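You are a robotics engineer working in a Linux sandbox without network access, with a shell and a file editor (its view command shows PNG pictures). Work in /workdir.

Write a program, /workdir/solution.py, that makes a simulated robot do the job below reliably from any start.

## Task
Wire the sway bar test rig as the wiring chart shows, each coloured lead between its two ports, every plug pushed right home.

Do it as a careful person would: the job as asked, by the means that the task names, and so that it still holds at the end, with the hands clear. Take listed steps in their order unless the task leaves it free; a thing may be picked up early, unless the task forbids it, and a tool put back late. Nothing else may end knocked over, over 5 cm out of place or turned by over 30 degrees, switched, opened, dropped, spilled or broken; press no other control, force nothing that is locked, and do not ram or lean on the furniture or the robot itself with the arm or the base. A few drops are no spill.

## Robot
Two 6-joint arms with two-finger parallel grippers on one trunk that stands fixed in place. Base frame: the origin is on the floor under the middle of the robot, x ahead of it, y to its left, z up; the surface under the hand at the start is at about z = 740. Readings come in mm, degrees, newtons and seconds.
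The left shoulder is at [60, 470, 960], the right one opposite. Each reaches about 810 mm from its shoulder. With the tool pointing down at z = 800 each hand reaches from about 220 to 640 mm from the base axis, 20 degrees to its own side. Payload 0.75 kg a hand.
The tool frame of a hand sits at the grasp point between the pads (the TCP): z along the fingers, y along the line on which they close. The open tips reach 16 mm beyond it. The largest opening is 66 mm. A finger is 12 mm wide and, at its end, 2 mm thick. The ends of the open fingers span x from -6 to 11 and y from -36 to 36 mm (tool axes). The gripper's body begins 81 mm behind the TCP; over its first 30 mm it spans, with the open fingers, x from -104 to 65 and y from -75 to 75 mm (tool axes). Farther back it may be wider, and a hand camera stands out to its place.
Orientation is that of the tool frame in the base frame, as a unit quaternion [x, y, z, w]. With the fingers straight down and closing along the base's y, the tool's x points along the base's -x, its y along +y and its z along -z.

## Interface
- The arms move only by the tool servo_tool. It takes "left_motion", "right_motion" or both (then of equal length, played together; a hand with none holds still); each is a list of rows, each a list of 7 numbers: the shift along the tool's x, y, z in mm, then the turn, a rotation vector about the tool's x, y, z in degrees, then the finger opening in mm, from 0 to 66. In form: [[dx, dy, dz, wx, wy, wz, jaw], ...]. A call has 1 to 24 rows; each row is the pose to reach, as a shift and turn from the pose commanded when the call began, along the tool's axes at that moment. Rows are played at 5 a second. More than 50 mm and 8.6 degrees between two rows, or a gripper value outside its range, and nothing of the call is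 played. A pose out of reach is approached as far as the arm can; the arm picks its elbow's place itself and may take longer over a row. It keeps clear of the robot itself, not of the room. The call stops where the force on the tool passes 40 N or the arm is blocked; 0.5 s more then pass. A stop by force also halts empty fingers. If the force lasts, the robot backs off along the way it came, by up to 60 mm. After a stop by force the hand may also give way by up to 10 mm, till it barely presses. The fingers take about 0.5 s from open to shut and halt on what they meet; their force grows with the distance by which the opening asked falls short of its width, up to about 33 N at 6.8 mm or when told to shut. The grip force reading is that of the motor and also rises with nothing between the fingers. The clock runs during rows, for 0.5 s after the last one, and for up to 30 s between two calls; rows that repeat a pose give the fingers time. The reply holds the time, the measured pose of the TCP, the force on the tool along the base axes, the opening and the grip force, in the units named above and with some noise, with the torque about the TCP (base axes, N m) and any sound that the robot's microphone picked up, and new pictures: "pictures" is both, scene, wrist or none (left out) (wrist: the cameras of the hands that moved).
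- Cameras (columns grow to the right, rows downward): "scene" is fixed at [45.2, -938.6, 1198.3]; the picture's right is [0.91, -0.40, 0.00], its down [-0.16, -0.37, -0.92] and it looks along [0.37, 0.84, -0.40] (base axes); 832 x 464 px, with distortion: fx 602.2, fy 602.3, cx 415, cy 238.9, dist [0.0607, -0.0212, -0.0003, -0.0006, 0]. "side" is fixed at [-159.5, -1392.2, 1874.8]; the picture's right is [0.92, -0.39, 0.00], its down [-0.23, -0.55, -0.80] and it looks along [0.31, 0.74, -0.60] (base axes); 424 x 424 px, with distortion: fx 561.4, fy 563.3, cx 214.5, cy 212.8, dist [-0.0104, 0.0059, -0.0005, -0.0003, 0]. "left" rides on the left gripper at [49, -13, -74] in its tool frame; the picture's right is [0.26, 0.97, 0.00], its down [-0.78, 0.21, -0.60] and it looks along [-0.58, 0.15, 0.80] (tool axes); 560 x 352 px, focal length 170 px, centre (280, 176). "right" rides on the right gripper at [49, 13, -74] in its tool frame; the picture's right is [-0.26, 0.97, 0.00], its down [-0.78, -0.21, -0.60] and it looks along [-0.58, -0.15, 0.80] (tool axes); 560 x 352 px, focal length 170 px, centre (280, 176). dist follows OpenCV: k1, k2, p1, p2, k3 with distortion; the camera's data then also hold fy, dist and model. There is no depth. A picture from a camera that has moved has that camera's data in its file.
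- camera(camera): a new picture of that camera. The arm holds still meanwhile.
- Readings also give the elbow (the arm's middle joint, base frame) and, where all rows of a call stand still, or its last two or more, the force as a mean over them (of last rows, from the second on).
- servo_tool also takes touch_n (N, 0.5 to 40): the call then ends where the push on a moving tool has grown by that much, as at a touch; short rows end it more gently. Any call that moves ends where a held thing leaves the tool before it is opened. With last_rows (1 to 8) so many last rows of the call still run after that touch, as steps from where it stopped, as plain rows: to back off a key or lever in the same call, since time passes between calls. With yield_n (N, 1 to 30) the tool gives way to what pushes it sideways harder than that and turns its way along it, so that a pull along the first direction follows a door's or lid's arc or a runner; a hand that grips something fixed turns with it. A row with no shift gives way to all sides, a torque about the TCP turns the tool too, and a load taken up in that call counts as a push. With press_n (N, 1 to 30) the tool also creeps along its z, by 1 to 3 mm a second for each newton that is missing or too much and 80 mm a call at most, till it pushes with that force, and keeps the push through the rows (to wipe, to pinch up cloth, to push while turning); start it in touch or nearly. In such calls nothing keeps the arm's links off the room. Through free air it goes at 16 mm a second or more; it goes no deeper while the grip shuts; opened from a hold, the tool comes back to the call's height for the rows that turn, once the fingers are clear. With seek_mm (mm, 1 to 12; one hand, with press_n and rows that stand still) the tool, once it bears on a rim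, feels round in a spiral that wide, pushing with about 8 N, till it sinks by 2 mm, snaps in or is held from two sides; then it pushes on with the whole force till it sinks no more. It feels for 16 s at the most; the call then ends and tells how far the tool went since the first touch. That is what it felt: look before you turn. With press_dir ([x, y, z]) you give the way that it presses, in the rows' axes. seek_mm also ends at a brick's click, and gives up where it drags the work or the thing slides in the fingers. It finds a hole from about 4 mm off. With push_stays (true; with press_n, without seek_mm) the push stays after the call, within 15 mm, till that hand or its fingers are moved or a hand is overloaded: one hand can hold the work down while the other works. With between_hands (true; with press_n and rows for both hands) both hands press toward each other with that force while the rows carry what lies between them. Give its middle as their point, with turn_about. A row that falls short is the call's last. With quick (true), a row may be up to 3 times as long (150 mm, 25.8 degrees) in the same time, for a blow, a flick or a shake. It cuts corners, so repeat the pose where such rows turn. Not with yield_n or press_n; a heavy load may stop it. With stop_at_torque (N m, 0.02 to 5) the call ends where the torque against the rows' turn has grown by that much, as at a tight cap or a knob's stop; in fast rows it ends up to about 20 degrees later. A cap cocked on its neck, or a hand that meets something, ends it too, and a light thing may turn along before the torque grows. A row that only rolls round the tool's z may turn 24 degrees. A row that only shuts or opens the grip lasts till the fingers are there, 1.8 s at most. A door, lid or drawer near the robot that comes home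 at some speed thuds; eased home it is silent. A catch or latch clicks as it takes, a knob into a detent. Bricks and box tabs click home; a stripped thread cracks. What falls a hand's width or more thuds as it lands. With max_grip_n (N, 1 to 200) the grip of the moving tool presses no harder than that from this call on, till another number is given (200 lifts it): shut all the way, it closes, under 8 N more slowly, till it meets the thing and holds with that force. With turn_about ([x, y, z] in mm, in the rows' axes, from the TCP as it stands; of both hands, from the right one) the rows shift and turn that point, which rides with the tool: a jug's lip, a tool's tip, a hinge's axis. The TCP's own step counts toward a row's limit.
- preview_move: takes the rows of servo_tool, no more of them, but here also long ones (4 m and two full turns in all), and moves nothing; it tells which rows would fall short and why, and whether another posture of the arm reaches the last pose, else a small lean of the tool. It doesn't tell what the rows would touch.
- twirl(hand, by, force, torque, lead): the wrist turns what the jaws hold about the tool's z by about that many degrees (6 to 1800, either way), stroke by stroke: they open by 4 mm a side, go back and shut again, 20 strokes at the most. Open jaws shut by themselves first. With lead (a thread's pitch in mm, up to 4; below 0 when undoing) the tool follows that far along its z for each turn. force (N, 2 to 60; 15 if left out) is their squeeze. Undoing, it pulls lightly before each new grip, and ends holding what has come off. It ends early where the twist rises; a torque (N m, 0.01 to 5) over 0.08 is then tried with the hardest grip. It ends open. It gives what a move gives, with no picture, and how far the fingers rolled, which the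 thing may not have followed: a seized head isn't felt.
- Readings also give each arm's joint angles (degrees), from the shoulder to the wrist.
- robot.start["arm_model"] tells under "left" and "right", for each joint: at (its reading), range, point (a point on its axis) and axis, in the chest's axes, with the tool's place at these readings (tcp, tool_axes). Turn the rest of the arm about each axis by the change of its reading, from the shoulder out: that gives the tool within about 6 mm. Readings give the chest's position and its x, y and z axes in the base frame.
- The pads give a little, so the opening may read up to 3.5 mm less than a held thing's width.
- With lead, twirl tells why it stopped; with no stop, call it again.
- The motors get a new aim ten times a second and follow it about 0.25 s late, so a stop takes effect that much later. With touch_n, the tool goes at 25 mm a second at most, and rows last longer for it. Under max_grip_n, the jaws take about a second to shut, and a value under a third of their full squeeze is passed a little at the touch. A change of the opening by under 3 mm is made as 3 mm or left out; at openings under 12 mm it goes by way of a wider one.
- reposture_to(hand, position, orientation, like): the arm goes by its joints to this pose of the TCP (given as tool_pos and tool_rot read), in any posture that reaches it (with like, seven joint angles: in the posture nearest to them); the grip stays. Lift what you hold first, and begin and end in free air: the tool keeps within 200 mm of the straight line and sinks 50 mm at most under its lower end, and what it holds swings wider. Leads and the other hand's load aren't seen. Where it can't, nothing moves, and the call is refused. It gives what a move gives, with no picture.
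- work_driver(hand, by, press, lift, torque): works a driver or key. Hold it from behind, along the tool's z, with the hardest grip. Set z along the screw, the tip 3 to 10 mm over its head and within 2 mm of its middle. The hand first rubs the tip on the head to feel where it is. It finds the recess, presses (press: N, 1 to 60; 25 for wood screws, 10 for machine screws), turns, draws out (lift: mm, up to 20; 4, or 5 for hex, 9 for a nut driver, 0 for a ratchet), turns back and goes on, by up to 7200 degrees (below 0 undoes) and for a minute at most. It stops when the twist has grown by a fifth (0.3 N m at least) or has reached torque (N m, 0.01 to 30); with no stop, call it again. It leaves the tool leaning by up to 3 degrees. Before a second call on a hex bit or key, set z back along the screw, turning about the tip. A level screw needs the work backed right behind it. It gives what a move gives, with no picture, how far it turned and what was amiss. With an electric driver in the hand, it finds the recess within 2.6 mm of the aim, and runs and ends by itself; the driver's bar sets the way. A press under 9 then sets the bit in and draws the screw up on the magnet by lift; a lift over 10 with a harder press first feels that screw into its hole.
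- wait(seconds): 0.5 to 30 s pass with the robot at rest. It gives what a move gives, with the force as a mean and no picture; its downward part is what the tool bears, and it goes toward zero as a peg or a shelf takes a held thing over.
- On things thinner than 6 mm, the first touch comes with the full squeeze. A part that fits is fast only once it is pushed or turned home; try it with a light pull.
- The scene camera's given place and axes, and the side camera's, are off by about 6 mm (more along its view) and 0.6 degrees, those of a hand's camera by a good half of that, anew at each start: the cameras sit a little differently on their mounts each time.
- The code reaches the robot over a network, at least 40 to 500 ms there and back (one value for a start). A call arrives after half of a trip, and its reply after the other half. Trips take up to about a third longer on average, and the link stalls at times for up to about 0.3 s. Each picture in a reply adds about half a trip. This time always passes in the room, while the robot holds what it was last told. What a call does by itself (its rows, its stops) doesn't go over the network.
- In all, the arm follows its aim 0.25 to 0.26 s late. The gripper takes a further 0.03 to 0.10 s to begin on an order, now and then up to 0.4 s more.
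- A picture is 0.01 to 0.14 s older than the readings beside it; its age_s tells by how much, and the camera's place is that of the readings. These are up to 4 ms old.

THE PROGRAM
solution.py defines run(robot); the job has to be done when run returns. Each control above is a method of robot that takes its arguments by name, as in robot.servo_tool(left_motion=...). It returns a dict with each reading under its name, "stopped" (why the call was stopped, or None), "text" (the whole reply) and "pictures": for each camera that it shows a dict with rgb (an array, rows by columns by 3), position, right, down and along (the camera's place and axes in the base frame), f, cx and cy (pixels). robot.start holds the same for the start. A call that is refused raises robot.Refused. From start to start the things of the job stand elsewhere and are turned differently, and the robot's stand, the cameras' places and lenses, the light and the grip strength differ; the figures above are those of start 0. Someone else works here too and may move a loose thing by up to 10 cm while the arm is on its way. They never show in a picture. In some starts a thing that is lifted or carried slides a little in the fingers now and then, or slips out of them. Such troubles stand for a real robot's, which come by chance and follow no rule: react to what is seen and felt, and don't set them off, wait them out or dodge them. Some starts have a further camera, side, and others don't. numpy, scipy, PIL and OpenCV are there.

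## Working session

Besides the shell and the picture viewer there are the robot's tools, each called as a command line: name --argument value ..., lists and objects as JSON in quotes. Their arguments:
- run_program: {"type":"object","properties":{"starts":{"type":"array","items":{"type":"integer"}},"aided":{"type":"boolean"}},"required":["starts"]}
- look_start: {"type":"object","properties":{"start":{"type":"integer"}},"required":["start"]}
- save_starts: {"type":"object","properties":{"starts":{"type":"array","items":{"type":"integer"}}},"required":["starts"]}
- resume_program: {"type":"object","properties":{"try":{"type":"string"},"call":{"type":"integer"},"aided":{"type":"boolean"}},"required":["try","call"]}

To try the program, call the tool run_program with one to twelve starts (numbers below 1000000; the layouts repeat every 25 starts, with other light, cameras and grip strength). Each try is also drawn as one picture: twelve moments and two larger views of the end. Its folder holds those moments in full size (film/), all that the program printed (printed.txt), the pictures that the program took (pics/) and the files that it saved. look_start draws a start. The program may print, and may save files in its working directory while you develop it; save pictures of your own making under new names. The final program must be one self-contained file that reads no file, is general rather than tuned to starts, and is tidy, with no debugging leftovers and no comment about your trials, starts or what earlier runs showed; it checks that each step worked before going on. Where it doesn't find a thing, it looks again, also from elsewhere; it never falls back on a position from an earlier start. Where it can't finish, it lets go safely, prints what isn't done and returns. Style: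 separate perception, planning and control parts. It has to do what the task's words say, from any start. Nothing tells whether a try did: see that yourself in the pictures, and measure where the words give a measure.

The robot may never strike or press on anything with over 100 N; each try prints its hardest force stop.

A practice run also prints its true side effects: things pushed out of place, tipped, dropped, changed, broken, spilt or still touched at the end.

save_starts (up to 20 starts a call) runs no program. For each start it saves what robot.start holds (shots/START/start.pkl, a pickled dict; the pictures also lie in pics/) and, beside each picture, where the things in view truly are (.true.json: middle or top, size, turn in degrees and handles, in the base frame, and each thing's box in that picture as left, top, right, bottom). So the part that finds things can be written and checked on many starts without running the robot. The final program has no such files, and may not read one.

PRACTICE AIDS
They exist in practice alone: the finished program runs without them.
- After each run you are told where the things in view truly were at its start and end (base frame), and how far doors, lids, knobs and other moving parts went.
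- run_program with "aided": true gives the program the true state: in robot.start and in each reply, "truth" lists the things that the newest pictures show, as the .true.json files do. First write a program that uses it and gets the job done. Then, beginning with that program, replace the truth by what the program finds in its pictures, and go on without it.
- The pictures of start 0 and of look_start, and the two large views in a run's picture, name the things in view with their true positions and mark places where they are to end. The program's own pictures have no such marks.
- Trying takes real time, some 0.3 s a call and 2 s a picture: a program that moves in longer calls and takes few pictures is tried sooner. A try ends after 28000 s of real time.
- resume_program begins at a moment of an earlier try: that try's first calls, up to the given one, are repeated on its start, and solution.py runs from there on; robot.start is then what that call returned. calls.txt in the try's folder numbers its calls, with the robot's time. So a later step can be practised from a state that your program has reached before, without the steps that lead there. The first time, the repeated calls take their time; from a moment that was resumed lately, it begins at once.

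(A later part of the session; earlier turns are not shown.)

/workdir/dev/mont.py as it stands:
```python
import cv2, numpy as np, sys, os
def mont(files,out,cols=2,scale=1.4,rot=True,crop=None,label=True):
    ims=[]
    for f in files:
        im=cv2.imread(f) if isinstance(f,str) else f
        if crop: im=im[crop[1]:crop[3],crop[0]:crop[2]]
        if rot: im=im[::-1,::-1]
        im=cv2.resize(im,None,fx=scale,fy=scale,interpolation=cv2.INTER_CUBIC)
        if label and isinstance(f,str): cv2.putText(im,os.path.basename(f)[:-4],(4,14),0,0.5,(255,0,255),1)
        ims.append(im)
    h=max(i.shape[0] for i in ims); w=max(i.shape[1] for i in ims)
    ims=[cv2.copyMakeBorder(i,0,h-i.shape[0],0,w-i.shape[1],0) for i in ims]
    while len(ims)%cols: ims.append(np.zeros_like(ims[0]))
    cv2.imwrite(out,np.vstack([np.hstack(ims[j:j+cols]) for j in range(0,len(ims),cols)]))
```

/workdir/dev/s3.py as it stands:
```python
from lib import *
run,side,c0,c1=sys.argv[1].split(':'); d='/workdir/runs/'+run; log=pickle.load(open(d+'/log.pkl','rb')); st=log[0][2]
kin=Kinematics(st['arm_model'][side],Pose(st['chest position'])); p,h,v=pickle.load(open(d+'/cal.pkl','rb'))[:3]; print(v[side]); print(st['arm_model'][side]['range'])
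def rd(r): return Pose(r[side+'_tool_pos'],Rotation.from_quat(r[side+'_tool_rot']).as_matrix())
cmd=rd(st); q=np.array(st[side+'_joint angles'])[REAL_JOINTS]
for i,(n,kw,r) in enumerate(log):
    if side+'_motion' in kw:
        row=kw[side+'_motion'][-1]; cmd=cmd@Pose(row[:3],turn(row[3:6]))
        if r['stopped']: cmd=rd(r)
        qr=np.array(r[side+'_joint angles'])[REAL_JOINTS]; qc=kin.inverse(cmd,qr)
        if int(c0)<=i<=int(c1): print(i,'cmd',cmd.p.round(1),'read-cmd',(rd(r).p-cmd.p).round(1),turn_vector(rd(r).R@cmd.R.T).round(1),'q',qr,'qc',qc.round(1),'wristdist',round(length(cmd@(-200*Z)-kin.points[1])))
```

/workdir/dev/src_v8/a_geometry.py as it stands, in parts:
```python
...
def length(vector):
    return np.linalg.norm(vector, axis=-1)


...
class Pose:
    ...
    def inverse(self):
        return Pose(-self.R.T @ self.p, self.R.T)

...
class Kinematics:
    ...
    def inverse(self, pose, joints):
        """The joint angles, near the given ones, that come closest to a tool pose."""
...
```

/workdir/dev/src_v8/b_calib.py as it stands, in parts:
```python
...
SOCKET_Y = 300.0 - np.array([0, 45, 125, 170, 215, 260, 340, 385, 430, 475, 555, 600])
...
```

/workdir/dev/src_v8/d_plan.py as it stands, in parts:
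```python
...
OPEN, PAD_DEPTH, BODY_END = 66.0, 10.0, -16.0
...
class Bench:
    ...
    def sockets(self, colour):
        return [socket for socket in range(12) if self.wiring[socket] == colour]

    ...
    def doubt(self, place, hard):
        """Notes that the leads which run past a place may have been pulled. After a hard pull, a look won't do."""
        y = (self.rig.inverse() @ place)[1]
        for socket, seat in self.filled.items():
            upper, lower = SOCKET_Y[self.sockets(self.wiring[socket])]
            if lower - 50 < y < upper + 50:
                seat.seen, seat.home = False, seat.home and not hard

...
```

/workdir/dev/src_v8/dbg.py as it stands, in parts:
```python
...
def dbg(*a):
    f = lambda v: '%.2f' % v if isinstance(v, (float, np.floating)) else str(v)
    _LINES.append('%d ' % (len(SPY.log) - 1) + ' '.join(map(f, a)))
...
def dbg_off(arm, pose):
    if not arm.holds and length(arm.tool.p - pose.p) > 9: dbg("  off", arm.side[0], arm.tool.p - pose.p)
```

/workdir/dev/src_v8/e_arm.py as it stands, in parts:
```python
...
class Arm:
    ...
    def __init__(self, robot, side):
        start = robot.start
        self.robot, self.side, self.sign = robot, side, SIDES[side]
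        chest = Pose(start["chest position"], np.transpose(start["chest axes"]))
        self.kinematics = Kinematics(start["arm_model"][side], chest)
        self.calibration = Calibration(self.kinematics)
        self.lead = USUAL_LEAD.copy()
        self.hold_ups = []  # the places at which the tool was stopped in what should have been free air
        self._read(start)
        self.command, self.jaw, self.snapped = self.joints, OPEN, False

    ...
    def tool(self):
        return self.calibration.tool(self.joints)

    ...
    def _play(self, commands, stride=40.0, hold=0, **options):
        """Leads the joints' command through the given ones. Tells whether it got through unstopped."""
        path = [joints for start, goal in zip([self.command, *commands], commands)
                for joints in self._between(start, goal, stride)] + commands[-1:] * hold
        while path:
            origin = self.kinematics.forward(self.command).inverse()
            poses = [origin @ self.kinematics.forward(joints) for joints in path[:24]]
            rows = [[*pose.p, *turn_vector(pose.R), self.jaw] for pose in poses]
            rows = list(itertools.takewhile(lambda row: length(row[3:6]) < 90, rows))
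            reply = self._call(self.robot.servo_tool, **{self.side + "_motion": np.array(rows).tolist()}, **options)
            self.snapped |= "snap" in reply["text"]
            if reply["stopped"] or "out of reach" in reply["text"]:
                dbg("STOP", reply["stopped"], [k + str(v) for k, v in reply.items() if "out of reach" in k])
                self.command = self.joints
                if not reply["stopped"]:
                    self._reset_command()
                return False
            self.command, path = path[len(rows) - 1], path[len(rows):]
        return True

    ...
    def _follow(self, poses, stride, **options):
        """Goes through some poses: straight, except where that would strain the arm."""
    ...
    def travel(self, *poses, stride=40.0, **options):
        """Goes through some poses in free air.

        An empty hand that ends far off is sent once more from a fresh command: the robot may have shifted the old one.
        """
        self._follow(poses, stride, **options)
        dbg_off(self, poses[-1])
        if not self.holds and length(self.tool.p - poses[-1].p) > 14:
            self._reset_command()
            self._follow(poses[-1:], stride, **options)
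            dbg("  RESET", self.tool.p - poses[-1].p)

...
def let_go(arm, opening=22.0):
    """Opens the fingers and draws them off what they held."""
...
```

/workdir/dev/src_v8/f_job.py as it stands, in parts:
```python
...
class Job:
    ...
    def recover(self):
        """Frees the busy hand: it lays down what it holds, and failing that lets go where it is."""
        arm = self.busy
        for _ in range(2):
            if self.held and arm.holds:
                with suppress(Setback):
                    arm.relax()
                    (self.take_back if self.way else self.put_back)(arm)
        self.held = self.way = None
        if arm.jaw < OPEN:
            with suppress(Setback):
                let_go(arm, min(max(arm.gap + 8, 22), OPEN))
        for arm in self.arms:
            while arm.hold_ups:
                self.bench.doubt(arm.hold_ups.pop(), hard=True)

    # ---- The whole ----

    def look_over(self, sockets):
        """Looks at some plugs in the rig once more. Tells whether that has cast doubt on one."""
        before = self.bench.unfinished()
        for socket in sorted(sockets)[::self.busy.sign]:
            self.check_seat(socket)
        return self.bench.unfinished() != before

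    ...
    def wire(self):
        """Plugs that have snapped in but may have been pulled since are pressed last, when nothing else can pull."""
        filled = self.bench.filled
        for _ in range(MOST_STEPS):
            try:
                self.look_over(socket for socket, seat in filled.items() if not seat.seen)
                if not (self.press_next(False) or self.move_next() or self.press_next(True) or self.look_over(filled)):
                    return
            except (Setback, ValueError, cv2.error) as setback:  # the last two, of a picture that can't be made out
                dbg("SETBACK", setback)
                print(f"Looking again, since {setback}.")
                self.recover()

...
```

```bash
cd /workdir; grep -c "RESET" runs/034_*/dbg.txt; grep -h "RESET\| off \|unreachable\|located" runs/034_*/dbg.txt | sort | cut -c1-120 | head -70; dev/b3.sh 034_start22
```

```text
runs/034_start17/dbg.txt:0
runs/034_start22/dbg.txt:1
runs/034_start37/dbg.txt:0
runs/034_start38/dbg.txt:0
runs/034_start39/dbg.txt:0
runs/034_start40/dbg.txt:3
runs/034_start41/dbg.txt:0
runs/034_start42/dbg.txt:0
runs/034_start43/dbg.txt:0
runs/034_start44/dbg.txt:5
runs/034_start47/dbg.txt:4
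runs/034_start72/dbg.txt:0
15 located -100.00 56.15 48.95
15 located -100.00 56.41 46.61
15 located -100.00 60.17 50.43
15 located -110.00 49.94 45.04
15 located -110.00 52.84 44.88
15 located -110.00 56.11 47.54
15 located -70.00 58.49 48.90
15 located -90.00 50.00 43.22
15 located -90.00 54.61 46.07
15 located 80.00 49.60 42.28
15 located 80.00 50.34 43.11
15 located 80.00 52.38 43.82
243   off r [-0.3 -0.1 -9.1]
260   off l [ -2.3  -0.1 -13. ]
261   off l [ -0.8   0.4 -11.4]
262   off r [ -3.1  -1.6 -11.2]
274   off l [ -3.1  -1.3 -13.5]
275   off l [ -1.4  -1.1 -10. ]
280   off r [-3.1  0.6 -9.8]
287   off l [-0.7 -0.1 -9.3]
302   off r [ -2.3   0.4 -10.7]
312   off l [10.6  5.8  2.1]
315   off r [-2.8  1.9 -8.8]
317   off l [  0.2   1.4 -13.7]
318   off l [ -0.9  -1.2 -10.8]
318   off r [-3.5 -2.1 -9.1]
319   off l [-7.  -4.9 -4.4]
321   off r [-0.6 -0.6 -9.9]
324   off l [27.1 23.3 -4.3]
326   RESET [26.4 21.5 -6.3]
328   off l [  2.1   3.1 -12.8]
330   off l [-9.8 -3.4 -8. ]
332   off l [-12.1  -1.5  -9.3]
333   off r [ -3.8  -0.7 -11.4]
334   RESET [-0.4  6.2 -8.2]
336   off l [-8.  -7.4 -4.4]
342   off l [ -5.4  -0.1 -12.5]
344   off l [ -8.6   1.2 -11.8]
346   RESET [ -1.6   3.2 -10.2]
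348   off l [-10.2   0.8 -13.5]
350   RESET [-1.6  6.3 -6.8]
352   off l [ -7.3   0.3 -12.2]
354   RESET [-0.6  6.2 -6.2]
361   off l [-8.3 -6.3 -4.9]
367   off l [-11.4  -6.6   1.1]
367   off l [-2.3  2.9 -9. ]
369   off l [ -0.7   2.4 -13.7]
375   off l [12.3  8.  -0.1]
377   RESET [11.7  9.3 -2.7]
378   off l [-0.9  8.2 -9.4]
380   off l [-5.6 -0.  -9.8]
382   off l [ -3.8  -0.5 -11.9]
384   off l [ -0.2   5.7 -10. ]
386   off l [ -4.9   4.4 -12.4]
388   RESET [-1.7  3.5 -8.7]
388   off l [-7.7 -9.  -1. ]
390   off l [-10.6  -2.6   0.1]
390   off l [-4.1  3.9 -9.9]
392   off l [-0.8  4.6 -7.9]
410   off l [-3.   4.5 -8.5]
412   off l [-4.6  3.7 -6.9]
424   off l [16.8  2.7  4.1]
426   RESET [ 0.5  0.9 -0.8]
426   off l [ 0.9  2.6 -8.7]
428   off l [ -3.8   0.2 -10.8]
434   off l [-8.  -9.9 -2.4]
440   off l [-3.  -7.2  4.6]
440   off l [-3.3  0.9 -8.7]
465   off l [-6.7 -5.8 -3.7]
469   off l [-7.6 -5.2 -1.2]
== 034_start22
67 survey [(blue, [387, -216], -30, 0.97), (blue, [415, -167], -34, 0.97), (green, [469, -80], 39, 0.94), (gre
76 l yellow [457.1 355. ] LAYOUT left 0.27 h26 mv-0.7 t0.94 al-4. c0.00 g12.9 spot [336.2 385. 752.6] -0.00
98 l yellow [443. 405.7] LAYOUT left 0.40 h25 mv-0.3 t0.94 al-4. c0.00 g12.9 spot [356.2 475.7 752.6] 0.00
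139 survey [(blue, [416, -167], -34, 0.99), (green, [434, -36], 37, 0.98), (blue, [387, -217], -31, 0.98), (gr
142 l red [444.8 311.6] 0 0.76 h-16 mv-0.7 t0.97 al-4. c0.02 g12.9 T p12:16,-0,-0S s0:14
174 l red [446.1 237.4] 2 0.03 h-26 mv-0.9 t0.95 al-4. c0.02 g12.7 T p14:16,1,-0S s2:15
204 r green [434.9 -35.7] LAYOUT right 0.03 h37 mv-1.4 t0.96 al-4. c0.00 g12.7 spot [346.2 -55.7 748.6] 0.00
225 l white [436.3 197.4] 3 0.65 h-9 mv-0.2 t0.95 al-4. c0.00 g12.7 T p12:17,0,-0S s3:11
253 l white [428. 142.1] 8 0.64 h-9 mv-0. t0.95 al-4. c0.02 g12.9 T p16:20,0,-2S off l [-0.7 -0.1 -9.3] s8:11?
291 l black [509.1 42.5] 7 0.77 h23 mv0.7 t0.90 al-4. c0.50 LOOSE g12.9 SETBACK the plug is not held so that it can go in spot [346.2 80.2 748.6] 0.00 off l [10.6 5.8 2.1] off l [-7. -4.9 -4.4]
335 survey [(blue, [409, -168], -17, 0.97), (blue, [385, -217], -20, 0.97), (green, [353, -41], 24, 0.95), (gr
337 l black [361.6 79.1] 4 1.36 h8 mv-2.8 t0.68 al-10. c0.38 g5.1 SETBACK the black plug was not gripped well
350 l black [379.2 83.6] 4 2.81 h18 mv0. t0.70 al-1. c1.72 SETBACK the fingers came down on something s3:15 off l [-8.3 -6.3 -4.9] s8:15?
364 l black [361.9 72.8] DRAW 5.90 no clear cord off l [-11.4 -6.6 1.1]
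368 l black [380.6 81.3] DRAW 5.65 cord [301.9 57.8 756.3] [ -34.6 -103.4 -0. ] cord aside -1.00 0.82 g2.1 s3:15 off l [-7.7 -9. -1. ] s8:15? off l [-10.6 -2.6 0.1]
391 l black [341.6 3.1] 4 0.87 h24 mv2.3 t0.77 al-10. c0.42 g12.9 T p10:2,0,-6 T p10:24,13,-0 TROUBLE the plug did not go in [22.6 10.9 -0.2] p-6:7,-12,0 SETBACK the plug did not go in spot [406.2 251.4 748.6] 0.00 off l [-3. -7.2 4.6]
463 survey [(blue, [410, -168], -17, 0.98), (green, [469, -80], 39, 0.94), (blue, [386, -218], -20, 0.94), (gr off l [-6.7 -5.8 -3.7] off l [-7.6 -5.2 -1.2]
470 l black [369.1 2.3] 7 1.56 h-74 mv-1.2 t0.80 al-4. c0.00 g12.7 T p12:17,0,0S s7:14?
507 l black [405.3 254.6] 4 0.91 h63 mv2.9 t0.72 al-4. c0.00 g12.7 T p10:6,2,-7 T p14:27,6,2 TROUBLE the plug did not go in [26.8 5.2 1.8] p-6:13,-8,0 SETBACK the plug did not go in spot [396.2 259.5 748.6] 45.00
557 l black [381.4 261.2] LAYOUT left 3.45 off l [-6.1 -5.8 -4.5] h153 mv4.9 t0.79 al-4. c0.50 LOOSE g12.7 spot [336.2 271.2 748.6] 45.00
579 l black [362.3 276.9] 4 0.36 h78 mv1.1 t0.84 al-4. c0.00 g12.7 T p14:20,1,-0S s4:18
609 l yellow [360.5 479.3] 6 2.17 h27 mv-0.4 t0.96 al-4. c0.00 g12.9 T p14:14,1,-1 STOP41 N p16:20,-1,5S off l [ 1.3 -4. 11.9] s6:13
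647 r blue [ 410.1 -167.9] LAYOUT right 0.02 h-18 mv0.4 t0.95 al-4. c0.12 g12.7 spot [ 346.2 -117.9 748.6] 0.00 off l [-2.5 -1.1 10.6] off l [-1.8 -3.6 8.8] off l [ 0.8 -1. 10.4] off l [ 2.3 2. 10.4] off l [4. 1.7 9.6] off l [4.6 0.5 8.6]
687 survey [(green, [468, -79], 37, 0.88), (green, [357, -34], 30, 0.87), (blue, [385, -217], -19, 0.87), (blu off l [-3.3 -1.8 13.4]
689 l green [356. -34.3] 5 0.99 off l [ 3.2 -0.3 12.5] h31 mv0.2 t0.97 al-4. c0.00 off l [ 2.1 -2.3 13.8] RESET [-2. 2.3 -7.8] g12.7 T p12:16,0,-0S s5:15
725 r green [488.4 -88.4] 10 0.05 h-25 mv-0.2 t0.95 al-4. c0.15 g12.7 T p12:17,0,-0S s10:15
776 survey [(blue, [343, -56], -69, 0.87), (blue, [407, -38], -61, 0.85), (yellow, [379, 331], 92, 0.74)]
778 l yellow [378.8 334.2] 1 0.11 h86 mv1.7 t0.94 al-4. c0.00 g12.9 T p10:4,-0,-6 T p14:20,0,-6S s1:15
830 r blue [342.7 -55.2] 11 0.84 h-69 mv1. t0.96 al-4. c0.02 g12.9 T p14:19,0,-1S s11:15
861 l blue [430.7 14.7] DRAW 4.06 cord [360.2 -51.9 756.3] [ -65.1 -102. -0. ] cord aside 0.00 0.95 g2.3 s10:15 s8:16? s7:15 s6:14 off l [ 1.2 6.2 -6.9] s5:16 s4:19 s3:14 s1:16
898 r blue [348.1 -65.1] 9 0.08 h67 mv-1.2 t0.96 al-4. c0.00 g12.7 T p12:15,0,1S s9:15
932 PRESS 0 Seat(T, F, T, 14.2) g12.9 p14:18,0,-1 s0:14
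949 PRESS 6 Seat(T, F, T, 14.4) g12.9 p14:18,1,-1 off l [ -2.5 3.1 -11.1] s6:15 s0:15 s1:15 s2:14 s3:14 s4:19 s5:15 s6:14 off l [-4.1 -2. -8.9] s7:15? off l [ 1.5 2.5 -9. ] s8:14? s9:14 s10:15 s11:15
```

View /workdir/runs/034_start42/film.png

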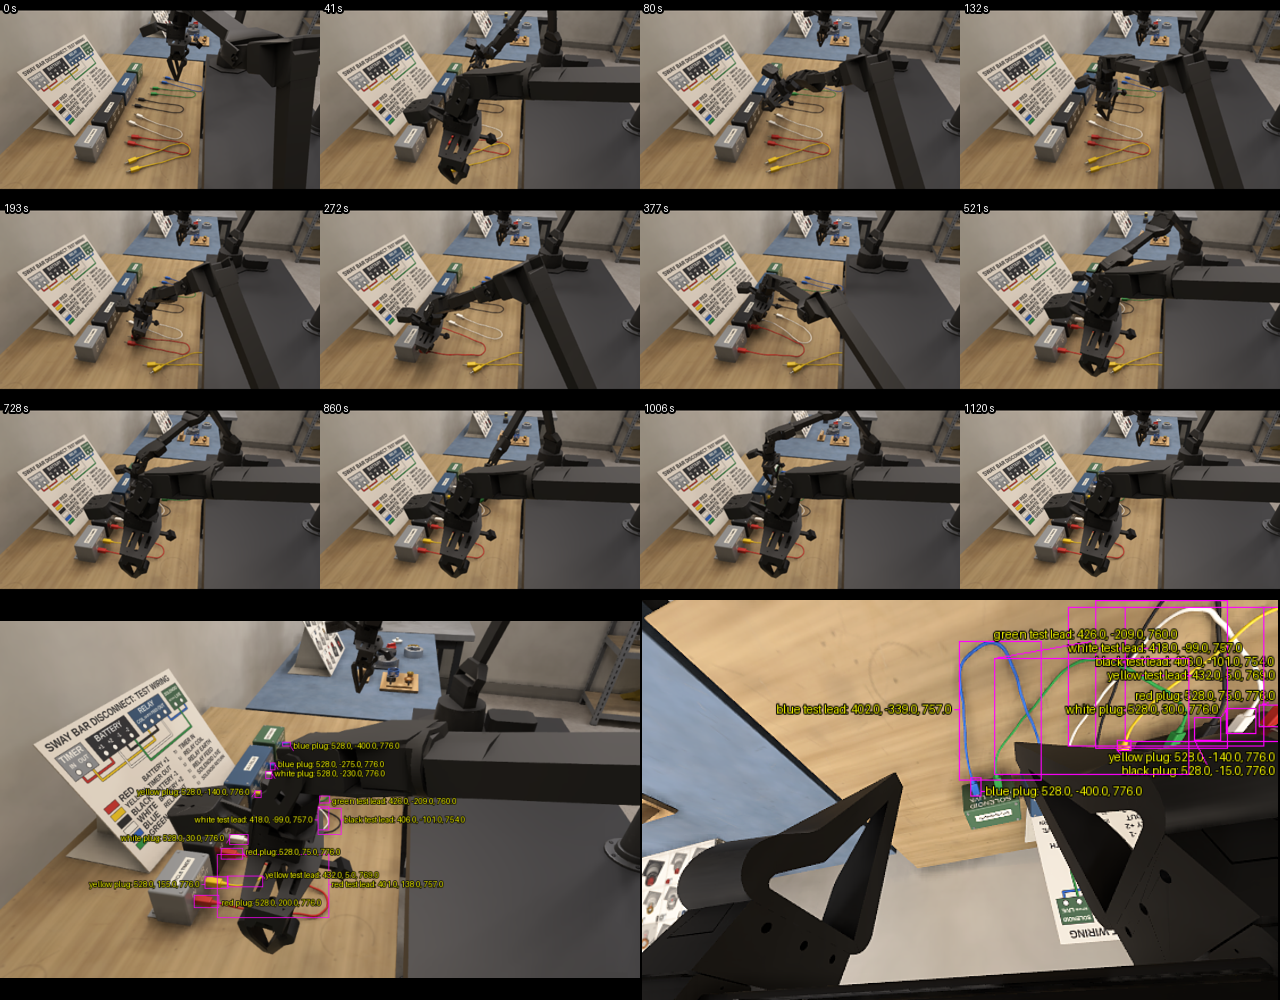

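```bash
cd /workdir; tail -16 runs/034_start42/dbg.txt; cat dev/pics.py; dev/b3.sh 034_start40 034_start44 034_start47
```

```text
591   push 10 [14.1  0.2  0.1] 
592   push 12 [17.1 -0.1 -0.3] SNAP
593   push 14 [17.8  0.1 -1.4] SNAP
599   seated 9 blue 15.57 0.93 266.58
601   seated 11 blue 15.46 0.92 262.78
603   seated 10 green 16.13 0.94 255.69
605   seated 9 blue 15.38 0.93 262.82
607   seated 8 white 14.84 0.92 274.12
609   seated 7 black 16.33 0.81 237.84
611   seated 6 yellow 14.26 0.92 288.11
613   seated 5 green 15.21 0.92 171.07
615   seated 4 black 14.68 0.71 56.14
618   seated 3 white 17.91 0.87 121.71
620   seated 2 red 13.75 0.87 193.34
622   seated 1 yellow 15.74 0.93 258.62
624   seated 0 red 15.36 0.93 265.30
from lib import *
# usage: pics.py out cols scale run:call,call ... (last picture at or before each call)
ims=[]
for a in sys.argv[3:]:
    run,calls=a.split(':'); P,rig,cal,log=loadrun(run,int(os.environ.get("N",0)) or None)
    for c in map(int,calls.split(',')):
        p=[p for p in P if p.call<=c][-1]; im=bgr(p)[::-1,::-1][20:310,90:470]; im=cv2.resize(im,None,fx=float(sys.argv[2]),fy=float(sys.argv[2]),interpolation=cv2.INTER_CUBIC)
        cv2.putText(im,'%s #%d'%(run[4:],p.call),(4,16),0,.55,(255,0,255),2); ims.append(im)
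mont(ims,'/workdir/pics/a.png',int(sys.argv[1]),1,rot=False)
== 034_start40
68 survey [(red, [485, 34], -22, 0.92), (red, [506, 85], -22, 0.91), (black, [476, -143], 29, 0.9), (green, [4 s2:3? s2:25? s2:-5? s7:1? s2:24?
76 l yellow [411.1 130.1] LAYOUT left 1.47 h-9 mv-1.6 t0.92 al-10. c0.70 g12.7 spot [348.2 220.1 749. ] 0.00
96 l yellow [401.8 74.9] LAYOUT left 1.14 h-12 mv-0.6 t0.98 al-10. c1.00 g13.5 spot [348.2 144.9 749. ] 0.00 s7:22?
118 l red [464.2 113. ] 0 0.71 h-20 mv-1.2 t0.95 al-4. c0.00 g12.7 T p12:17,0,-0S s0:15 s7:1?
148 l red [410.9 76.4] 2 0.04 h-39 mv-1. t0.95 al-4. c0.00 g12.7 T p18:20,0,-1S s2:14 s7:27?
184 l white [477. -31.8] 3 0.86 h-6 mv-1.7 t0.94 al-4. c0.00 g12.7 T p8:-0,0,-10 T p14:16,0,-3S s7:22? s3:9? s7:4?
229 r white [470.7 -87.4] 8 0.05 h-12 mv-0.6 t0.95 al-4. c0.05 g13.0 T p12:16,-0,0S s7:24? s8:14 s7:-10?
261 r black [ 476. -144.7] 4 1.08 h29 mv-0.5 t0.90 al-4. c0.00 g12.7 T p14:17,0,-1S s7:27? s4:15? s7:28?
291 r black [ 507.5 -197.1] 7 0.56 h-14 mv-4.7 t0.86 al-4. c0.00 g13.0 T p14:13,-0,-1S s7:16
326 l yellow [322.8 208.4] 1 0.91 h97 mv-1.7 t0.92 al-1. c0.17 g13.0 T p14:17,0,0S s1:13
362 l yellow [469.8 157.5] DRAW 4.31 cord [383.6 113.6 756.6] [-118.5 -24.3 -0. ] cord aside -1.00 0.99 g2.6 STOP SETBACK the arm was stopped on its way off l [12.3 8. -0.1] RESET [11.7 9.3 -2.7] off l [-0.9 8.2 -9.4] s0:15 off l [-5.6 -0. -9.8] s1:14 off l [ 
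385 l yellow [489.7 92.9] DRAW 4.08 off l [ -4.9 4.4 -12.4] RESET [-1.7 3.5 -8.7] cord [453.7 104. 756.6] [-58.3 18.1 -0. ] off l [-4.1 3.9 -9.9] cord aside 0.00 1.00 off l [-0.8 4.6 -7.9] g2.3 s0:15 s1:14 s2:14 off l [-3. 4.5 -8.5]
411 l yellow [430. 117.8] DRAW 4.06 off l [-4.6 3.7 -6.9] cord [359.6 139.3 756.6] [-87.8 41.2 -0. ] cord aside 0.00 0.97 g2.3 STOP SETBACK the arm was stopped on its way off l [16.8 2.7 4.1] RESET [ 0.5 0.9 -0.8] s0:14 s1:14 s2:16?
436 l yellow [405.7 82. ] DRAW 4.12 cord [361.4 155.4 756.6] [-56.3 93.3 -0. ] cord aside 0.00 0.97 g3.1 STOP SETBACK the arm was stopped on its way s0:13 s1:15 s2:16?
459 l yellow [371.4 132.2] LAYOUT right 3.69 h-68 mv-1.8 t0.93 al-10. c0.38 g13.0 spot [338.2 -30. 749. ] -45.00
481 r yellow [340.4 -36.2] 6 0.11 h-54 mv1.5 t0.90 al-4. c0.00 g13.0 T p18:23,-0,-4S s6:17
517 r green [ 499.4 -332.7] 10 0.38 h14 mv-1.2 t0.95 al-4. c0.00 g13.0 T p12:17,-0,0S s10:15
549 r green [ 485.1 -278.5] 5 0.02 h12 mv-0.8 t0.96 al-4. c0.00 g12.7 T p14:16,0,-0S s5:15
583 r blue [ 480.8 -424.9] 9 0.83 h35 mv-0.8 t0.96 al-4. c0.00 g12.7 T p12:17,0,-0S s9:15
611 r blue [ 515.8 -472. ] 11 0.05 h-17 mv-1.1 t0.95 al-4. c0.02 g13.0 T p12:16,-0,-0S s11:15
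638 PRESS 0 Seat(T, F, T, 13.3) g13.0 p14:18,1,-0 s0:15
655 PRESS 1 Seat(T, F, T, 14.7) g13.0 p14:16,0,-0 s1:15
671 PRESS 2 Seat(T, F, T, None) g12.7 p14:13,0,-0 off l [ -3.5 0.8 -11.3] s2:15 s0:16 s1:15 s2:16? off l [-2.5 -2.3 -8.8] s3:12? s4:15? s5:14 s6:17 s7:16 s8:14 s9:15 s10:16 s11:15
== 034_start44
68 survey [(yellow, [464, 172], -8, 0.96), (red, [425, 107], 20, 0.96), (red, [445, 55], 20, 0.96), (yellow, [
70 l yellow [463.6 172.5] LAYOUT left 0.05 h-7 mv-1.4 t0.94 al-4. c0.00 g12.9 spot [351.7 152.5 747.9] 0.00
90 l yellow [471.1 227.9] LAYOUT left 0.07 h-8 mv-1.4 t0.95 al-4. c0.00 g12.9 spot [361.7 317.9 747.9] 25.00
110 l red [425.8 106.4] 0 0.71 h21 mv-1. t0.95 al-4. c0.00 g12.9 T p14:17,-0,-1S s0:15
148 l red [449.5 50.4] 2 0.03 h-22 mv-0.3 t0.95 al-4. c0.00 g12.9 T p14:17,-0,-1S s2:14
181 r white [484.3 -85. ] 8 0.91 h24 mv-1.1 t0.94 al-4. c0.00 g12.9 T p14:17,0,-0S s8:10
213 r white [456.1 -35.8] 3 0.65 h23 mv-0.5 t0.94 al-4. c0.00 g12.9 T p14:18,1,-1S off r [-0.3 -0.1 -9.1] s3:14?
266 survey [(yellow, [362, 318], 24, 0.95), (green, [468, -270], 6, 0.88), (green, [476, -326], 6, 0.87), (yel
268 l yellow [362.7 317.7] 1 0.71 h24 mv-1.1 t0.95 al-4. c0.00 g12.9 T p16:19,-0,-2S s1:14
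304 l yellow [375.6 104.1] LAYOUT right 3.49 h-31 mv-0.3 t0.93 al-10. c0.57 g12.9 spot [341.7 -40. 747.9] -45.00 off l [27.1 23.3 -4.3] RESET [26.4 21.5 -6.3] off l [ 2.1 3.1 -12.8]
329 l yellow [417. 8.9] LAYOUT right 2.60 off l [-9.8 -3.4 -8. ] off l [-12.1 -1.5 -9.3] RESET [-0.4 6.2 -8.2] h-59 mv-0.4 t0.93 al-4. c0.00 off l [-8. -7.4 -4.4] SETBACK the fingers came down on something off l [ -5.4 -0.1 -12.5]
343 l yellow [421.2 14. ] LAYOUT right 4.32 off l [ -8.6 1.2 -11.8] RESET [ -1.6 3.2 -10.2] off l [-10.2 0.8 -13.5] RESET [-1.6 6.3 -6.8] h-60 mv-0. t0.93 al2. c1.18 off l [ -7.3 0.3 -12.2] RESET [-0.6 6.2 -6.2] g12.9 spot [341.7 -30. 747.9] -45.00 off l [-2.3
378 r yellow [341. -36.3] 6 0.10 h-78 mv0.7 t0.94 al-4. c0.00 g12.9 T p14:18,0,-0S s6:15
410 r black [ 478.6 -201.5] DRAW 5.26 no clear cord
414 r black [ 478.6 -201.7] 4 1.96 h-28 mv-0.3 t0.87 al5. c0.52 g12.9 T p8:14,0,2 s4:16?
442 PRESS 4 Seat(F, F, T, None) g12.9 p12:15,1,-1S s4:21?
458 r black [ 450.3 -213.2] DRAW 4.25 cord [ 352.2 -111.4 755.5] [ 2.5 169. -0. ] cord aside 2.00 0.75 g3.0 s8:16 s4:21? s3:10?
483 r black [ 434.7 -100.2] DRAW 4.38 cord [366.5 -14.6 755.5] [-37.1 127.7 -0. ] cord aside 0.00 0.79 g2.6 s1:15 s3:10? s4:17? s6:14 s8:17
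512 r green [ 476.1 -325.2] 10 0.46 h8 mv-1.1 t0.95 al-4. c0.00 g12.9 T p14:18,0,-1S s10:15
542 r green [ 468.1 -269.9] 5 0.02 h8 mv-1.4 t0.95 al-4. c0.00 g12.9 T p14:17,0,0S s5:15
580 r blue [ 415.1 -425.3] 11 0.60 h27 mv-0.9 t0.97 al-4. c0.01 g12.9 T p12:17,0,-1S s11:15
608 r blue [ 391.5 -372.4] 9 0.02 h14 mv-0.8 t0.96 al-4. c0.01 g12.9 T p14:17,0,-1S s9:15
659 survey [(black, [405, -10], -44, 0.61)]
662 r black [403.9 -8.1] DRAW 5.18 cord [332.7 39.3 755.5] [-62.5 43.8 -0. ] cord aside 0.00 0.81 g1.7 s1:14 s3:10? s4:17? s6:14 s8:16
691 r black [344.2 17.5] 7 0.17 h-29 mv-0.8 t0.90 al-4. c0.00 g12.9 T p16:19,0,-1S s7:17 s11:15 s10:16 s9:15 s8:16 s7:17 s6:14 s5:15 s4:19? s3:9? s2:15 off l [ -1.8 6.5 -10. ] s1:15 off l [-1.4 6.1 -7.7] s0:18
== 034_start47
67 survey [(blue, [387, -216], -30, 0.97), (blue, [416, -167], -33, 0.96), (green, [469, -80], 39, 0.93), (gre
70 l yellow [458.4 354.7] LAYOUT left 0.07 h26 mv-1.2 t0.94 al-4. c0.00 g12.8 spot [337.1 394.7 752.5] -25.00
93 l yellow [444.8 405.7] LAYOUT left 0.08 h24 mv-0.9 t0.94 al-4. c0.00 g12.8 spot [337.1 425.7 752.5] -0.00
115 l red [451.4 308.1] 0 0.77 h-4 mv-0.8 t0.95 al-4. c0.00 g12.8 T p12:15,0,0S s0:14
147 l red [465.8 230.2] 2 0.05 h-19 mv-0.6 t0.95 al-4. c0.00 g12.8 T p12:16,0,0S s2:14
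176 r green [435.7 -35.5] LAYOUT right 0.03 h37 mv-1.5 t0.96 al-4. c0.00 g12.8 spot [347.1 -65.5 748.5] 0.00
197 l white [437.6 197.4] 3 0.62 h-8 mv-0.9 t0.95 al-4. c0.00 g12.8 T p14:17,0,-0S s3:11
230 l white [429.9 141.2] 8 0.63 h-14 mv-0.9 t0.95 al-4. c0.00 g12.8 T p14:18,0,-1S off l [ -2.3 -0.1 -13. ] off l [ -0.8 0.4 -11.4] s8:13?
264 l black [489. 94.1] 4 0.73 h23 mv-0.8 t0.91 al-4. c0.00 g13.0 T p14:17,1,-0S s4:16
294 l black [510.5 41.6] 7 0.43 h1 mv-0.7 t0.92 al-4. c0.01 g13.0 T p12:16,0,0S off l [ 0.2 1.4 -13.7] off l [ -0.9 -1.2 -10.8] s7:15?
321 l yellow [329.7 430.3] 1 1.41 SETBACK the yellow plug does not show from close by
349 survey [(blue, [410, -168], -17, 0.99), (green, [352, -46], 26, 0.97), (blue, [386, -218], -19, 0.95), (gr
355 r blue [ 410. -168.2] LAYOUT right 0.03 h-17 mv0.1 t0.95 al-4. c0.01 g12.8 spot [ 447.1 -198.2 748.5] 0.00
394 survey [(yellow, [335, 460], 66, 0.92), (green, [471, -80], 37, 0.89), (green, [354, -35], 36, 0.87), (blu
398 l green [353.7 -34.9] 5 0.96 h37 mv-0.4 t0.96 al-4. c0.00 g13.0 T p12:14,0,0 s5:13 RING SHOWS 5
427 PRESS 5 Seat(F, F, T, 13.2) off l [ -3.8 0.2 -10.8] g13.0 p14:16,1,-1S off l [-3.3 0.9 -8.7] s5:15
463 survey [(blue, [433, -185], -44, 0.98), (blue, [394, -227], -40, 0.98), (green, [477, -82], -35, 0.95), (y
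465 r green [479. -83.2] 10 0.02 h-37 mv-2.3 t0.90 al-4. c0.04 g12.8 T p14:14,0,-1S s10:15
497 r blue [ 433.5 -184.7] 9 0.85 h-45 mv0.9 t0.96 al-4. c0.01 g12.8 T p18:20,1,-2S s9:15 off l [ -3.9 2.4 -11.1]
548 survey [(blue, [393, -227], -49, 0.8), (yellow, [334, 441], 54, 0.6)]
551 r blue [ 393.3 -226.8] 11 0.02 h-49 mv0.9 t0.96 al-4. c0.01 g12.8 T p16:19,0,-1S s11:15
587 l yellow [338.3 440.9] 1 3.04 h48 mv0. t0.60 al-4. c1.74 SETBACK the fingers came down on something s0:14 s2:14
601 l yellow [339.5 444.2] DRAW 5.76 cord [314.5 416. 756.1] [-46.4 -39.6 -0. ] cord aside 0.00 0.99 g2.5 s0:14 s2:14
621 l yellow [297.5 444.2] 6 1.74 h73 mv-0.4 t0.94 al-4. c0.00 g13.0 T p14:16,0,-1S off l [ -2.1 -0.4 -14.4] RESET [ -3.3 6.3 -21.9] off l [-2.7 1.6 -9. ] s6:14
657 l yellow [340.3 422.2] DRAW 5.14 off l [-3.5 4.9 -7.1] cord [341.2 384.5 756.1] [ 9.9 -60.2 -0. ] cord aside 1.00 0.94 g2.0 s0:15 s2:15
681 l yellow [336.8 369.4] 1 0.11 h82 mv1.7 t0.94 al-4. c0.00 g13.0 T p10:3,-1,-5 T p16:21,1,-6S s1:14 off l [ -5.5 4.4 -13.1] RESET [-2.9 -2. -8.7] s0:15 s1:14 s2:15 s3:14 s4:17 s5:15 s6:14 off l [ -6.7 0.9 -16.8] RESET [ -1.2 0.8 -14.5] s7:15? off l [ -4.4 6
```

```bash
cd /workdir/dev; sed -n '/^304 /,/^330 /p' ../runs/034_start44/dbg.txt; python3 s3.py 034_start44:left:316:330; N=80 python3 pics.py 3 1.3 034_start42:611,613,609 034_start44:316,327,331
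```

```text
304 MOVE left yellow [375.6 104.1] None LAYOUT right 3.49
308   plug [375.4 104.2 746.9] -30.88 moved [-0.3 -0.1] 0.93 grip [-10.    1.4] 20 0.57 
313   down err [-0.9  1.5 -0.1] 0.42
314   gap 12.90
314   spot [341.7 -40.  747.9] -45.00
324   off l [27.1 23.3 -4.3]
326   RESET [26.4 21.5 -6.3]
328   off l [  2.1   3.1 -12.8]
329 MOVE left yellow [417.    8.9] None LAYOUT right 2.60
330   off l [-9.8 -3.4 -8. ]
[ 1.74  0.57  0.2  -4.32 -2.5  -2.56  0.01  0.06 -0.36 -3.32 -1.33 -0.58 -0.05 -0.41]
[[-175.0, 175.0], [-104.0, 70.0], [0.0, 0.0], [2.0, 178.0], [-175.0, 175.0], [-105.0, 126.0], [-175.0, 175.0]]
316 cmd [338.6 -27.8 791.7] read-cmd [ 37.2  34.9 -17.9] [ 3.5 -0.   2.8] q [57.4 45.1 78.1 -7.1 41.2 27.1] qc [62.  43.6 77.7 -5.5 40.1 28.3] wristdist 507
317 cmd [335.1 -32.3 795.4] read-cmd [ 40.8  39.1 -21. ] [4.2 0.  2.8] q [57.4 45.1 78.1 -7.  41.1 27.3] qc [62.4 43.3 77.6 -5.1 39.9 28.7] wristdist 507
318 cmd [328.4 -30.2 765.9] read-cmd [49.6 35.3 -0.3] [ 2.4 -1.3  2.8] q [57.2 46.3 77.8 -6.9 39.7 27.5] qc [62.9 46.4 77.6 -4.9 38.4 29.4] wristdist 507
319 cmd [322.2 -28.1 757.9] read-cmd [56.9 32.7  4.7] [ 1.8 -1.7  3.3] q [57.1 46.7 77.7 -6.9 39.2 28.3] qc [63.3 46.8 78.5 -4.7 37.7 30. ] wristdist 504
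320 cmd [322.3 -28.  754.9] read-cmd [57.1 32.4  7.2] [ 1.5 -1.7  3.5] q [57.1 46.7 77.8 -6.9 38.9 28.4] qc [63.3 47.1 78.5 -4.8 37.4 30. ] wristdist 504
321 cmd [376.8  -1.6 769. ] read-cmd [ 6.5  7.9 -7. ] [1.1 0.5 0.4] q [56.6 46.8 77.5 -6.6 39.  28.6] qc [57.5 46.  77.8 -6.6 38.4 29.1] wristdist 506
322 cmd [376.8  -1.6 769. ] read-cmd [10.3 10.6 -6.9] [1.1 0.3 1.2] q [56.2 46.8 77.6 -6.9 39.  29.1] qc [57.5 46.  77.8 -6.6 38.4 29.1] wristdist 506
323 cmd [381.1  11.5 847.8] read-cmd [  1.4   5.4 -16.5] [1.6 0.9 0.5] q [55.8 38.  79.4 -4.8 45.8 27.6] qc [56.2 36.3 79.4 -4.6 45.7 27.5] wristdist 502
324 cmd [361.8 -12.9 857.1] read-cmd [36.5 30.1 -3.4] [ 1.6 -0.5  4.2] q [54.8 48.9 52.6 -4.6 76.9 65.9] qc [59.1 48.9 52.  -3.3 76.4 65.9] wristdist 568
326 cmd [326.6 -45.9 881.2] read-cmd [ 71.   61.3 -29.5] [5.7 0.5 8.6] q [55.  49.1 52.7 -4.6 76.4 64.9] qc [63.4 46.9 51.2 -2.1 75.  64.4] wristdist 569
327 cmd [326.6 -45.9 881.2] read-cmd [ 71.2  61.2 -29.3] [5.5 0.4 8.6] q [55.  49.1 52.7 -4.6 76.4 64.9] qc [63.4 46.9 51.2 -2.1 75.  64.4] wristdist 569
328 cmd [367.9 -15.3 874.4] read-cmd [ 36.4  35.4 -29. ] [3.7 0.7 4.5] q [53.6 48.5 54.9 -3.1 73.7 60.8] qc [58.2 46.  54.1 -1.6 73.5 60.4] wristdist 564
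329 cmd [367.9 -15.3 874.4] read-cmd [ 35.9  35.1 -28.8] [3.5 0.9 4.4] q [53.6 48.5 54.9 -3.  73.7 60.6] qc [58.2 46.  54.1 -1.6 73.5 60.4] wristdist 564
330 cmd [ 303.7 -114.7  879.2] read-cmd [ 39.4  29.8 -15.1] [3.2 0.3 3.8] q [ 66.1  51.6  47.3 -10.9  65.8  77. ] qc [ 70.3  51.4  45.3 -10.2  64.9  77.4] wristdist 579
```

View /workdir/pics/a.png

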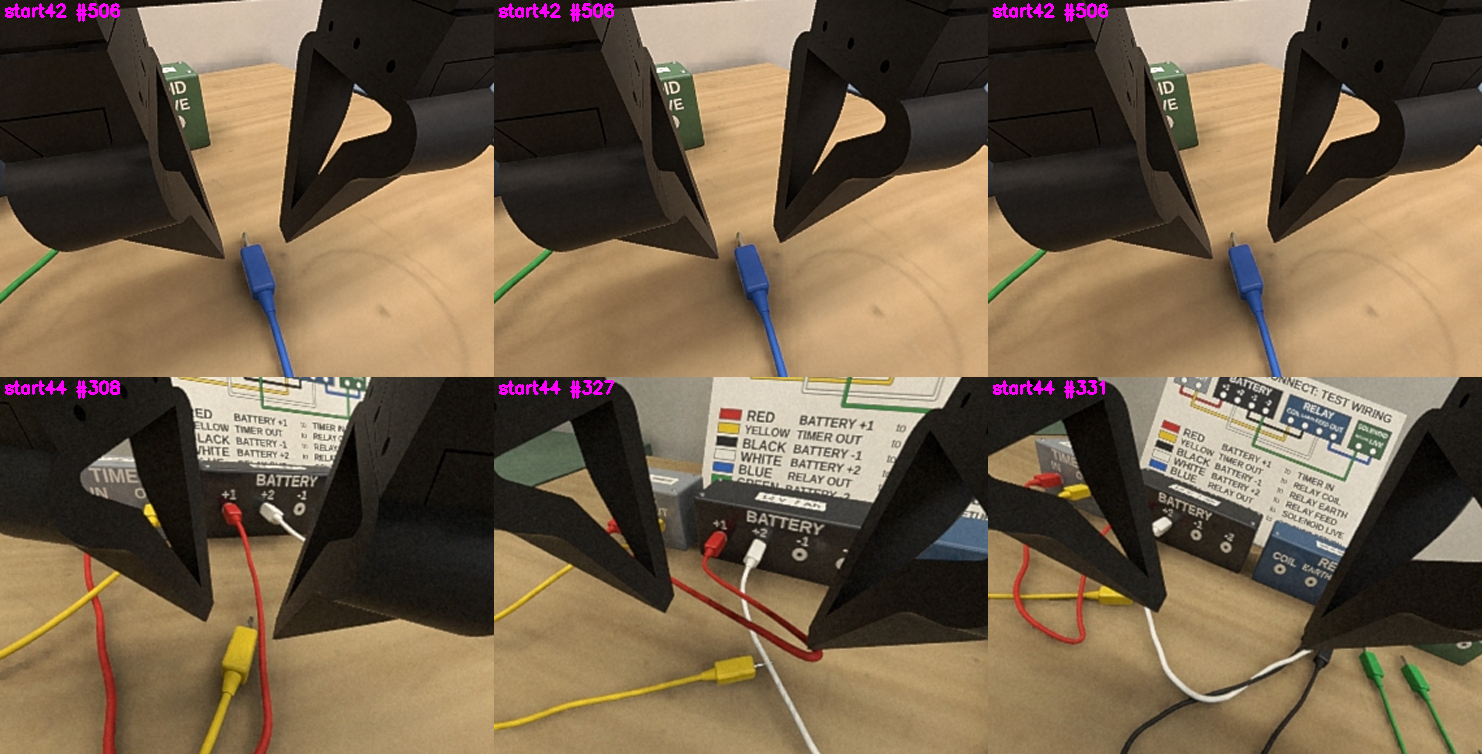

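```bash
cd /workdir/dev; sed -n 1,40p lib.py | cut -c1-200; python3 pics.py 3 1.3 034_start42:609,611,613
```

```text
import pickle,glob,json,time,sys,os
exec(''.join(open(f).read() for f in sorted(glob.glob('/workdir/src/[a-f]_*.py'))),globals())
from mont import mont
np.set_printoptions(suppress=True,precision=2,linewidth=200)
def loadrun(run,most=None):
    d=sorted(glob.glob(f'/workdir/runs/{run}*'))[0]; log=pickle.load(open(d+'/log.pkl','rb')); st=log[0][2]
    files=[f for f in sorted(glob.glob(d+'/pics/*.png'),key=lambda f:int(os.path.basename(f).split('_')[0])) if '/000_' not in f]
    files=files[len(files)-sum(len(r['pictures']) for _,_,r in log[1:]):]
    kin={s:Kinematics(st['arm_model'][s],Pose(st['chest position'])) for s in SIDES}
    p,h,v=pickle.load(open(d+'/cal.pkl','rb'))[:3]; cal={s:Calibration(kin[s],v[s]) for s in SIDES}; P=[]
    for i,(name,kw,r) in enumerate(log[1:]):
        if 'left_tool_pos' in r: last=r
        for s,data in r['pictures'].items():
            r=last
            if most and len(P)>=most: continue
            f=files.pop(0); assert s in f
            tool=Pose(r[s+'_tool_pos'],Rotation.from_quat(r[s+'_tool_rot']).as_matrix())
            q=kin[s].inverse(tool,np.array(r[s+'_joint angles'])[REAL_JOINTS])
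            pic=cal[s].place(Picture(dict(data,rgb=cv2.imread(f)[:,:,::-1]),tool,q,r[s+'_finger_gap'])); pic.side=s; pic.file=f; pic.call=i+1; P.append(pic)
    return P,lying(p,h),cal,log
def bgr(p): return np.ascontiguousarray(np.clip(p.rgb if hasattr(p,'rgb') else p,0,255)[:,:,::-1].astype(np.uint8))
def truth(i):
    T={}
    for f in glob.glob(f'/workdir/shots/{i}/pics/*.true.json'):
        for t in json.load(open(f))['things']:
            if t['name'].endswith('plug'):
                h=(t['yaw']+90+180)%360-180; T[tuple(t['centre'])]=(t['name'].split()[0],lying(t['centre'],h),t['tilt'])
    return list(T.values())
RUNS=[(i,'011_start%d'%i if i!=1 else None) for i in (0,2,4,5,6,7,8,10,11)]+[(3,'010_start3')]
COL=dict(red=(0,0,255),yellow=(0,255,255),green=(0,200,0),blue=(255,0,0),white=(255,255,255),black=(0,0,0))
def seg(v):
    im=np.full(v.hidden.shape+(3,),(90,120,150),np.float32); im[v.hidden]=(150,100,150)
    for c,s in v.shares.items(): im=im*(1-s[...,None])+s[...,None]*COL[c]
    return im.astype(np.uint8)
def draw(im,p,pose,k=1,col=(255,0,255),parts=None):
    for part in parts or (PLUG_BODY,PLUG_BOOT,PLUG_PIN): cv2.polylines(im,[cv2.convexHull((((p.project(pose@part)+.5)*k-.5)*16).astype(np.int32))],True,col,1,cv2.LINE_AA,4)
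def dbg(*a): pass
def events(run):
    d=sorted(glob.glob(f'/workdir/runs/{run}'))[0]
    return [(int(l.split()[0]),l.split()[1],l) for l in open(d+'/dbg.txt') if l.split() and l.split()[0].isdigit()]
```

View /workdir/pics/a.png

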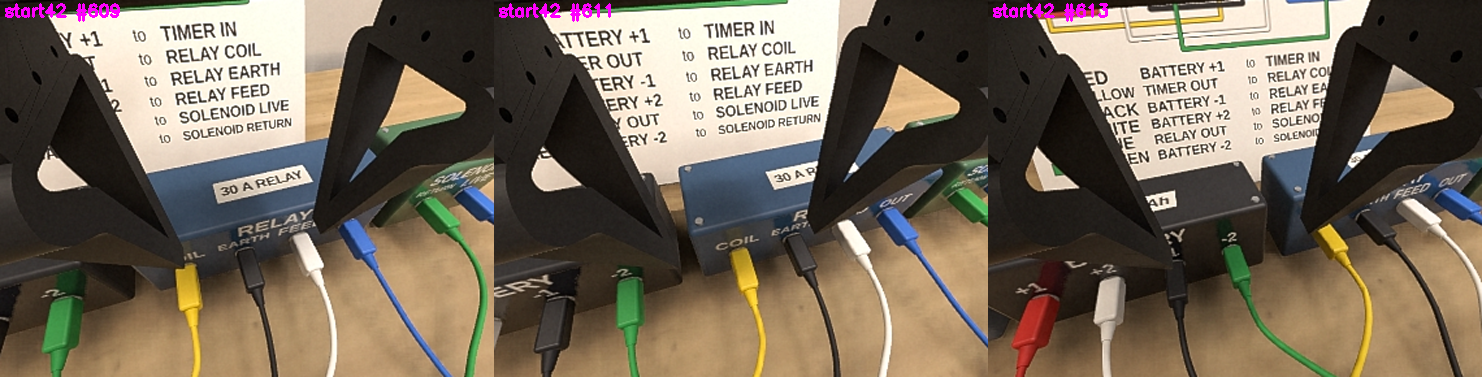

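```bash
cd /workdir; python3 - <<'P'
import re
def sub(f,a,b):
    s=open(f).read(); assert s.count(a)==1,(f,a,s.count(a)); open(f,'w').write(s.replace(a,b))
e='src/e_arm.py'
sub(e,'''        self.hold_ups = []  # the places at which the tool was stopped in what should have been free air
''','''        self.hold_ups = []   # the places at which the tool was held back in what should have been free air
        self.adrift = False  # after a stop, the robot's own command is only roughly known
''')
sub(e,'''                self.command = self.joints
                if not reply["stopped"]:''','''                self.command, self.adrift = self.joints, True
                if not reply["stopped"]:''')
sub(e,'''        self.command = self.joints
        orientation''','''        self.command, self.adrift = self.joints, False
        orientation''')
sub(e,'''        An empty hand that ends far off is sent once more from a fresh command: the robot may have shifted the old one.
        """
        self._follow(poses, stride, **options)
        dbg_off(self, poses[-1])
        if not self.holds and length(self.tool.p - poses[-1].p) > 14:
''','''        Where the robot may have shifted the command, an empty hand is sent once more from a fresh one.
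        """
        self._follow(poses, stride, **options)
        dbg_off(self, poses[-1])
        miss = length(self.tool.p - poses[-1].p)
        if miss > 25:
            self.hold_ups.append(self.tool.p)
        if not self.holds and (self.adrift or miss > 14):
''')
f='src/f_job.py'
sub(f,'''                let_go(arm, min(max(arm.gap + 8, 22), OPEN))
        for arm in self.arms:
            while arm.hold_ups:
                self.bench.doubt(arm.hold_ups.pop(), hard=True)

    # ---- The whole ----
''','''                let_go(arm, min(max(arm.gap + 8, 22), OPEN))

    # ---- The whole ----

    def note_pulls(self):
        for arm in self.arms:
            while arm.hold_ups:
                dbg("  PULL", arm.hold_ups[-1])
                self.bench.doubt(arm.hold_ups.pop(), hard=True)
''')
sub(f,'''            try:
                self.look_over(socket for''','''            try:
                self.note_pulls()
                self.look_over(socket for''')
d='src/d_plan.py'
sub(d,'''        y = (self.rig.inverse() @ place)[1]
        for socket, seat in self.filled.items():
            upper, lower = SOCKET_Y[self.sockets(self.wiring[socket])]
            if lower - 50 < y < upper + 50:''','''        y, reach = (self.rig.inverse() @ place)[1], 100 if hard else 50
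        for socket, seat in self.filled.items():
            upper, lower = SOCKET_Y[self.sockets(self.wiring[socket])]
            if lower - reach < y < upper + reach:''')
sub('src/dbg.py','''    if not arm.holds and length(arm.tool.p - pose.p) > 9:''','''    if length(arm.tool.p - pose.p) > 14:''')
P
./build.sh
# how often did a travel end > 25 mm off while holding?  (only empty hands were logged so far)
grep -h " off " runs/034_*/dbg.txt | python3 -c "
import sys,re,numpy as np
v=[np.linalg.norm([float(x) for x in re.search(r'\[(.*)\]',l)[1].split()]) for l in sys.stdin]; print(len(v),np.sort(v)[-12:].round())"
```

```text
82 [14. 14. 15. 15. 15. 15. 15. 17. 18. 18. 23. 36.]
```

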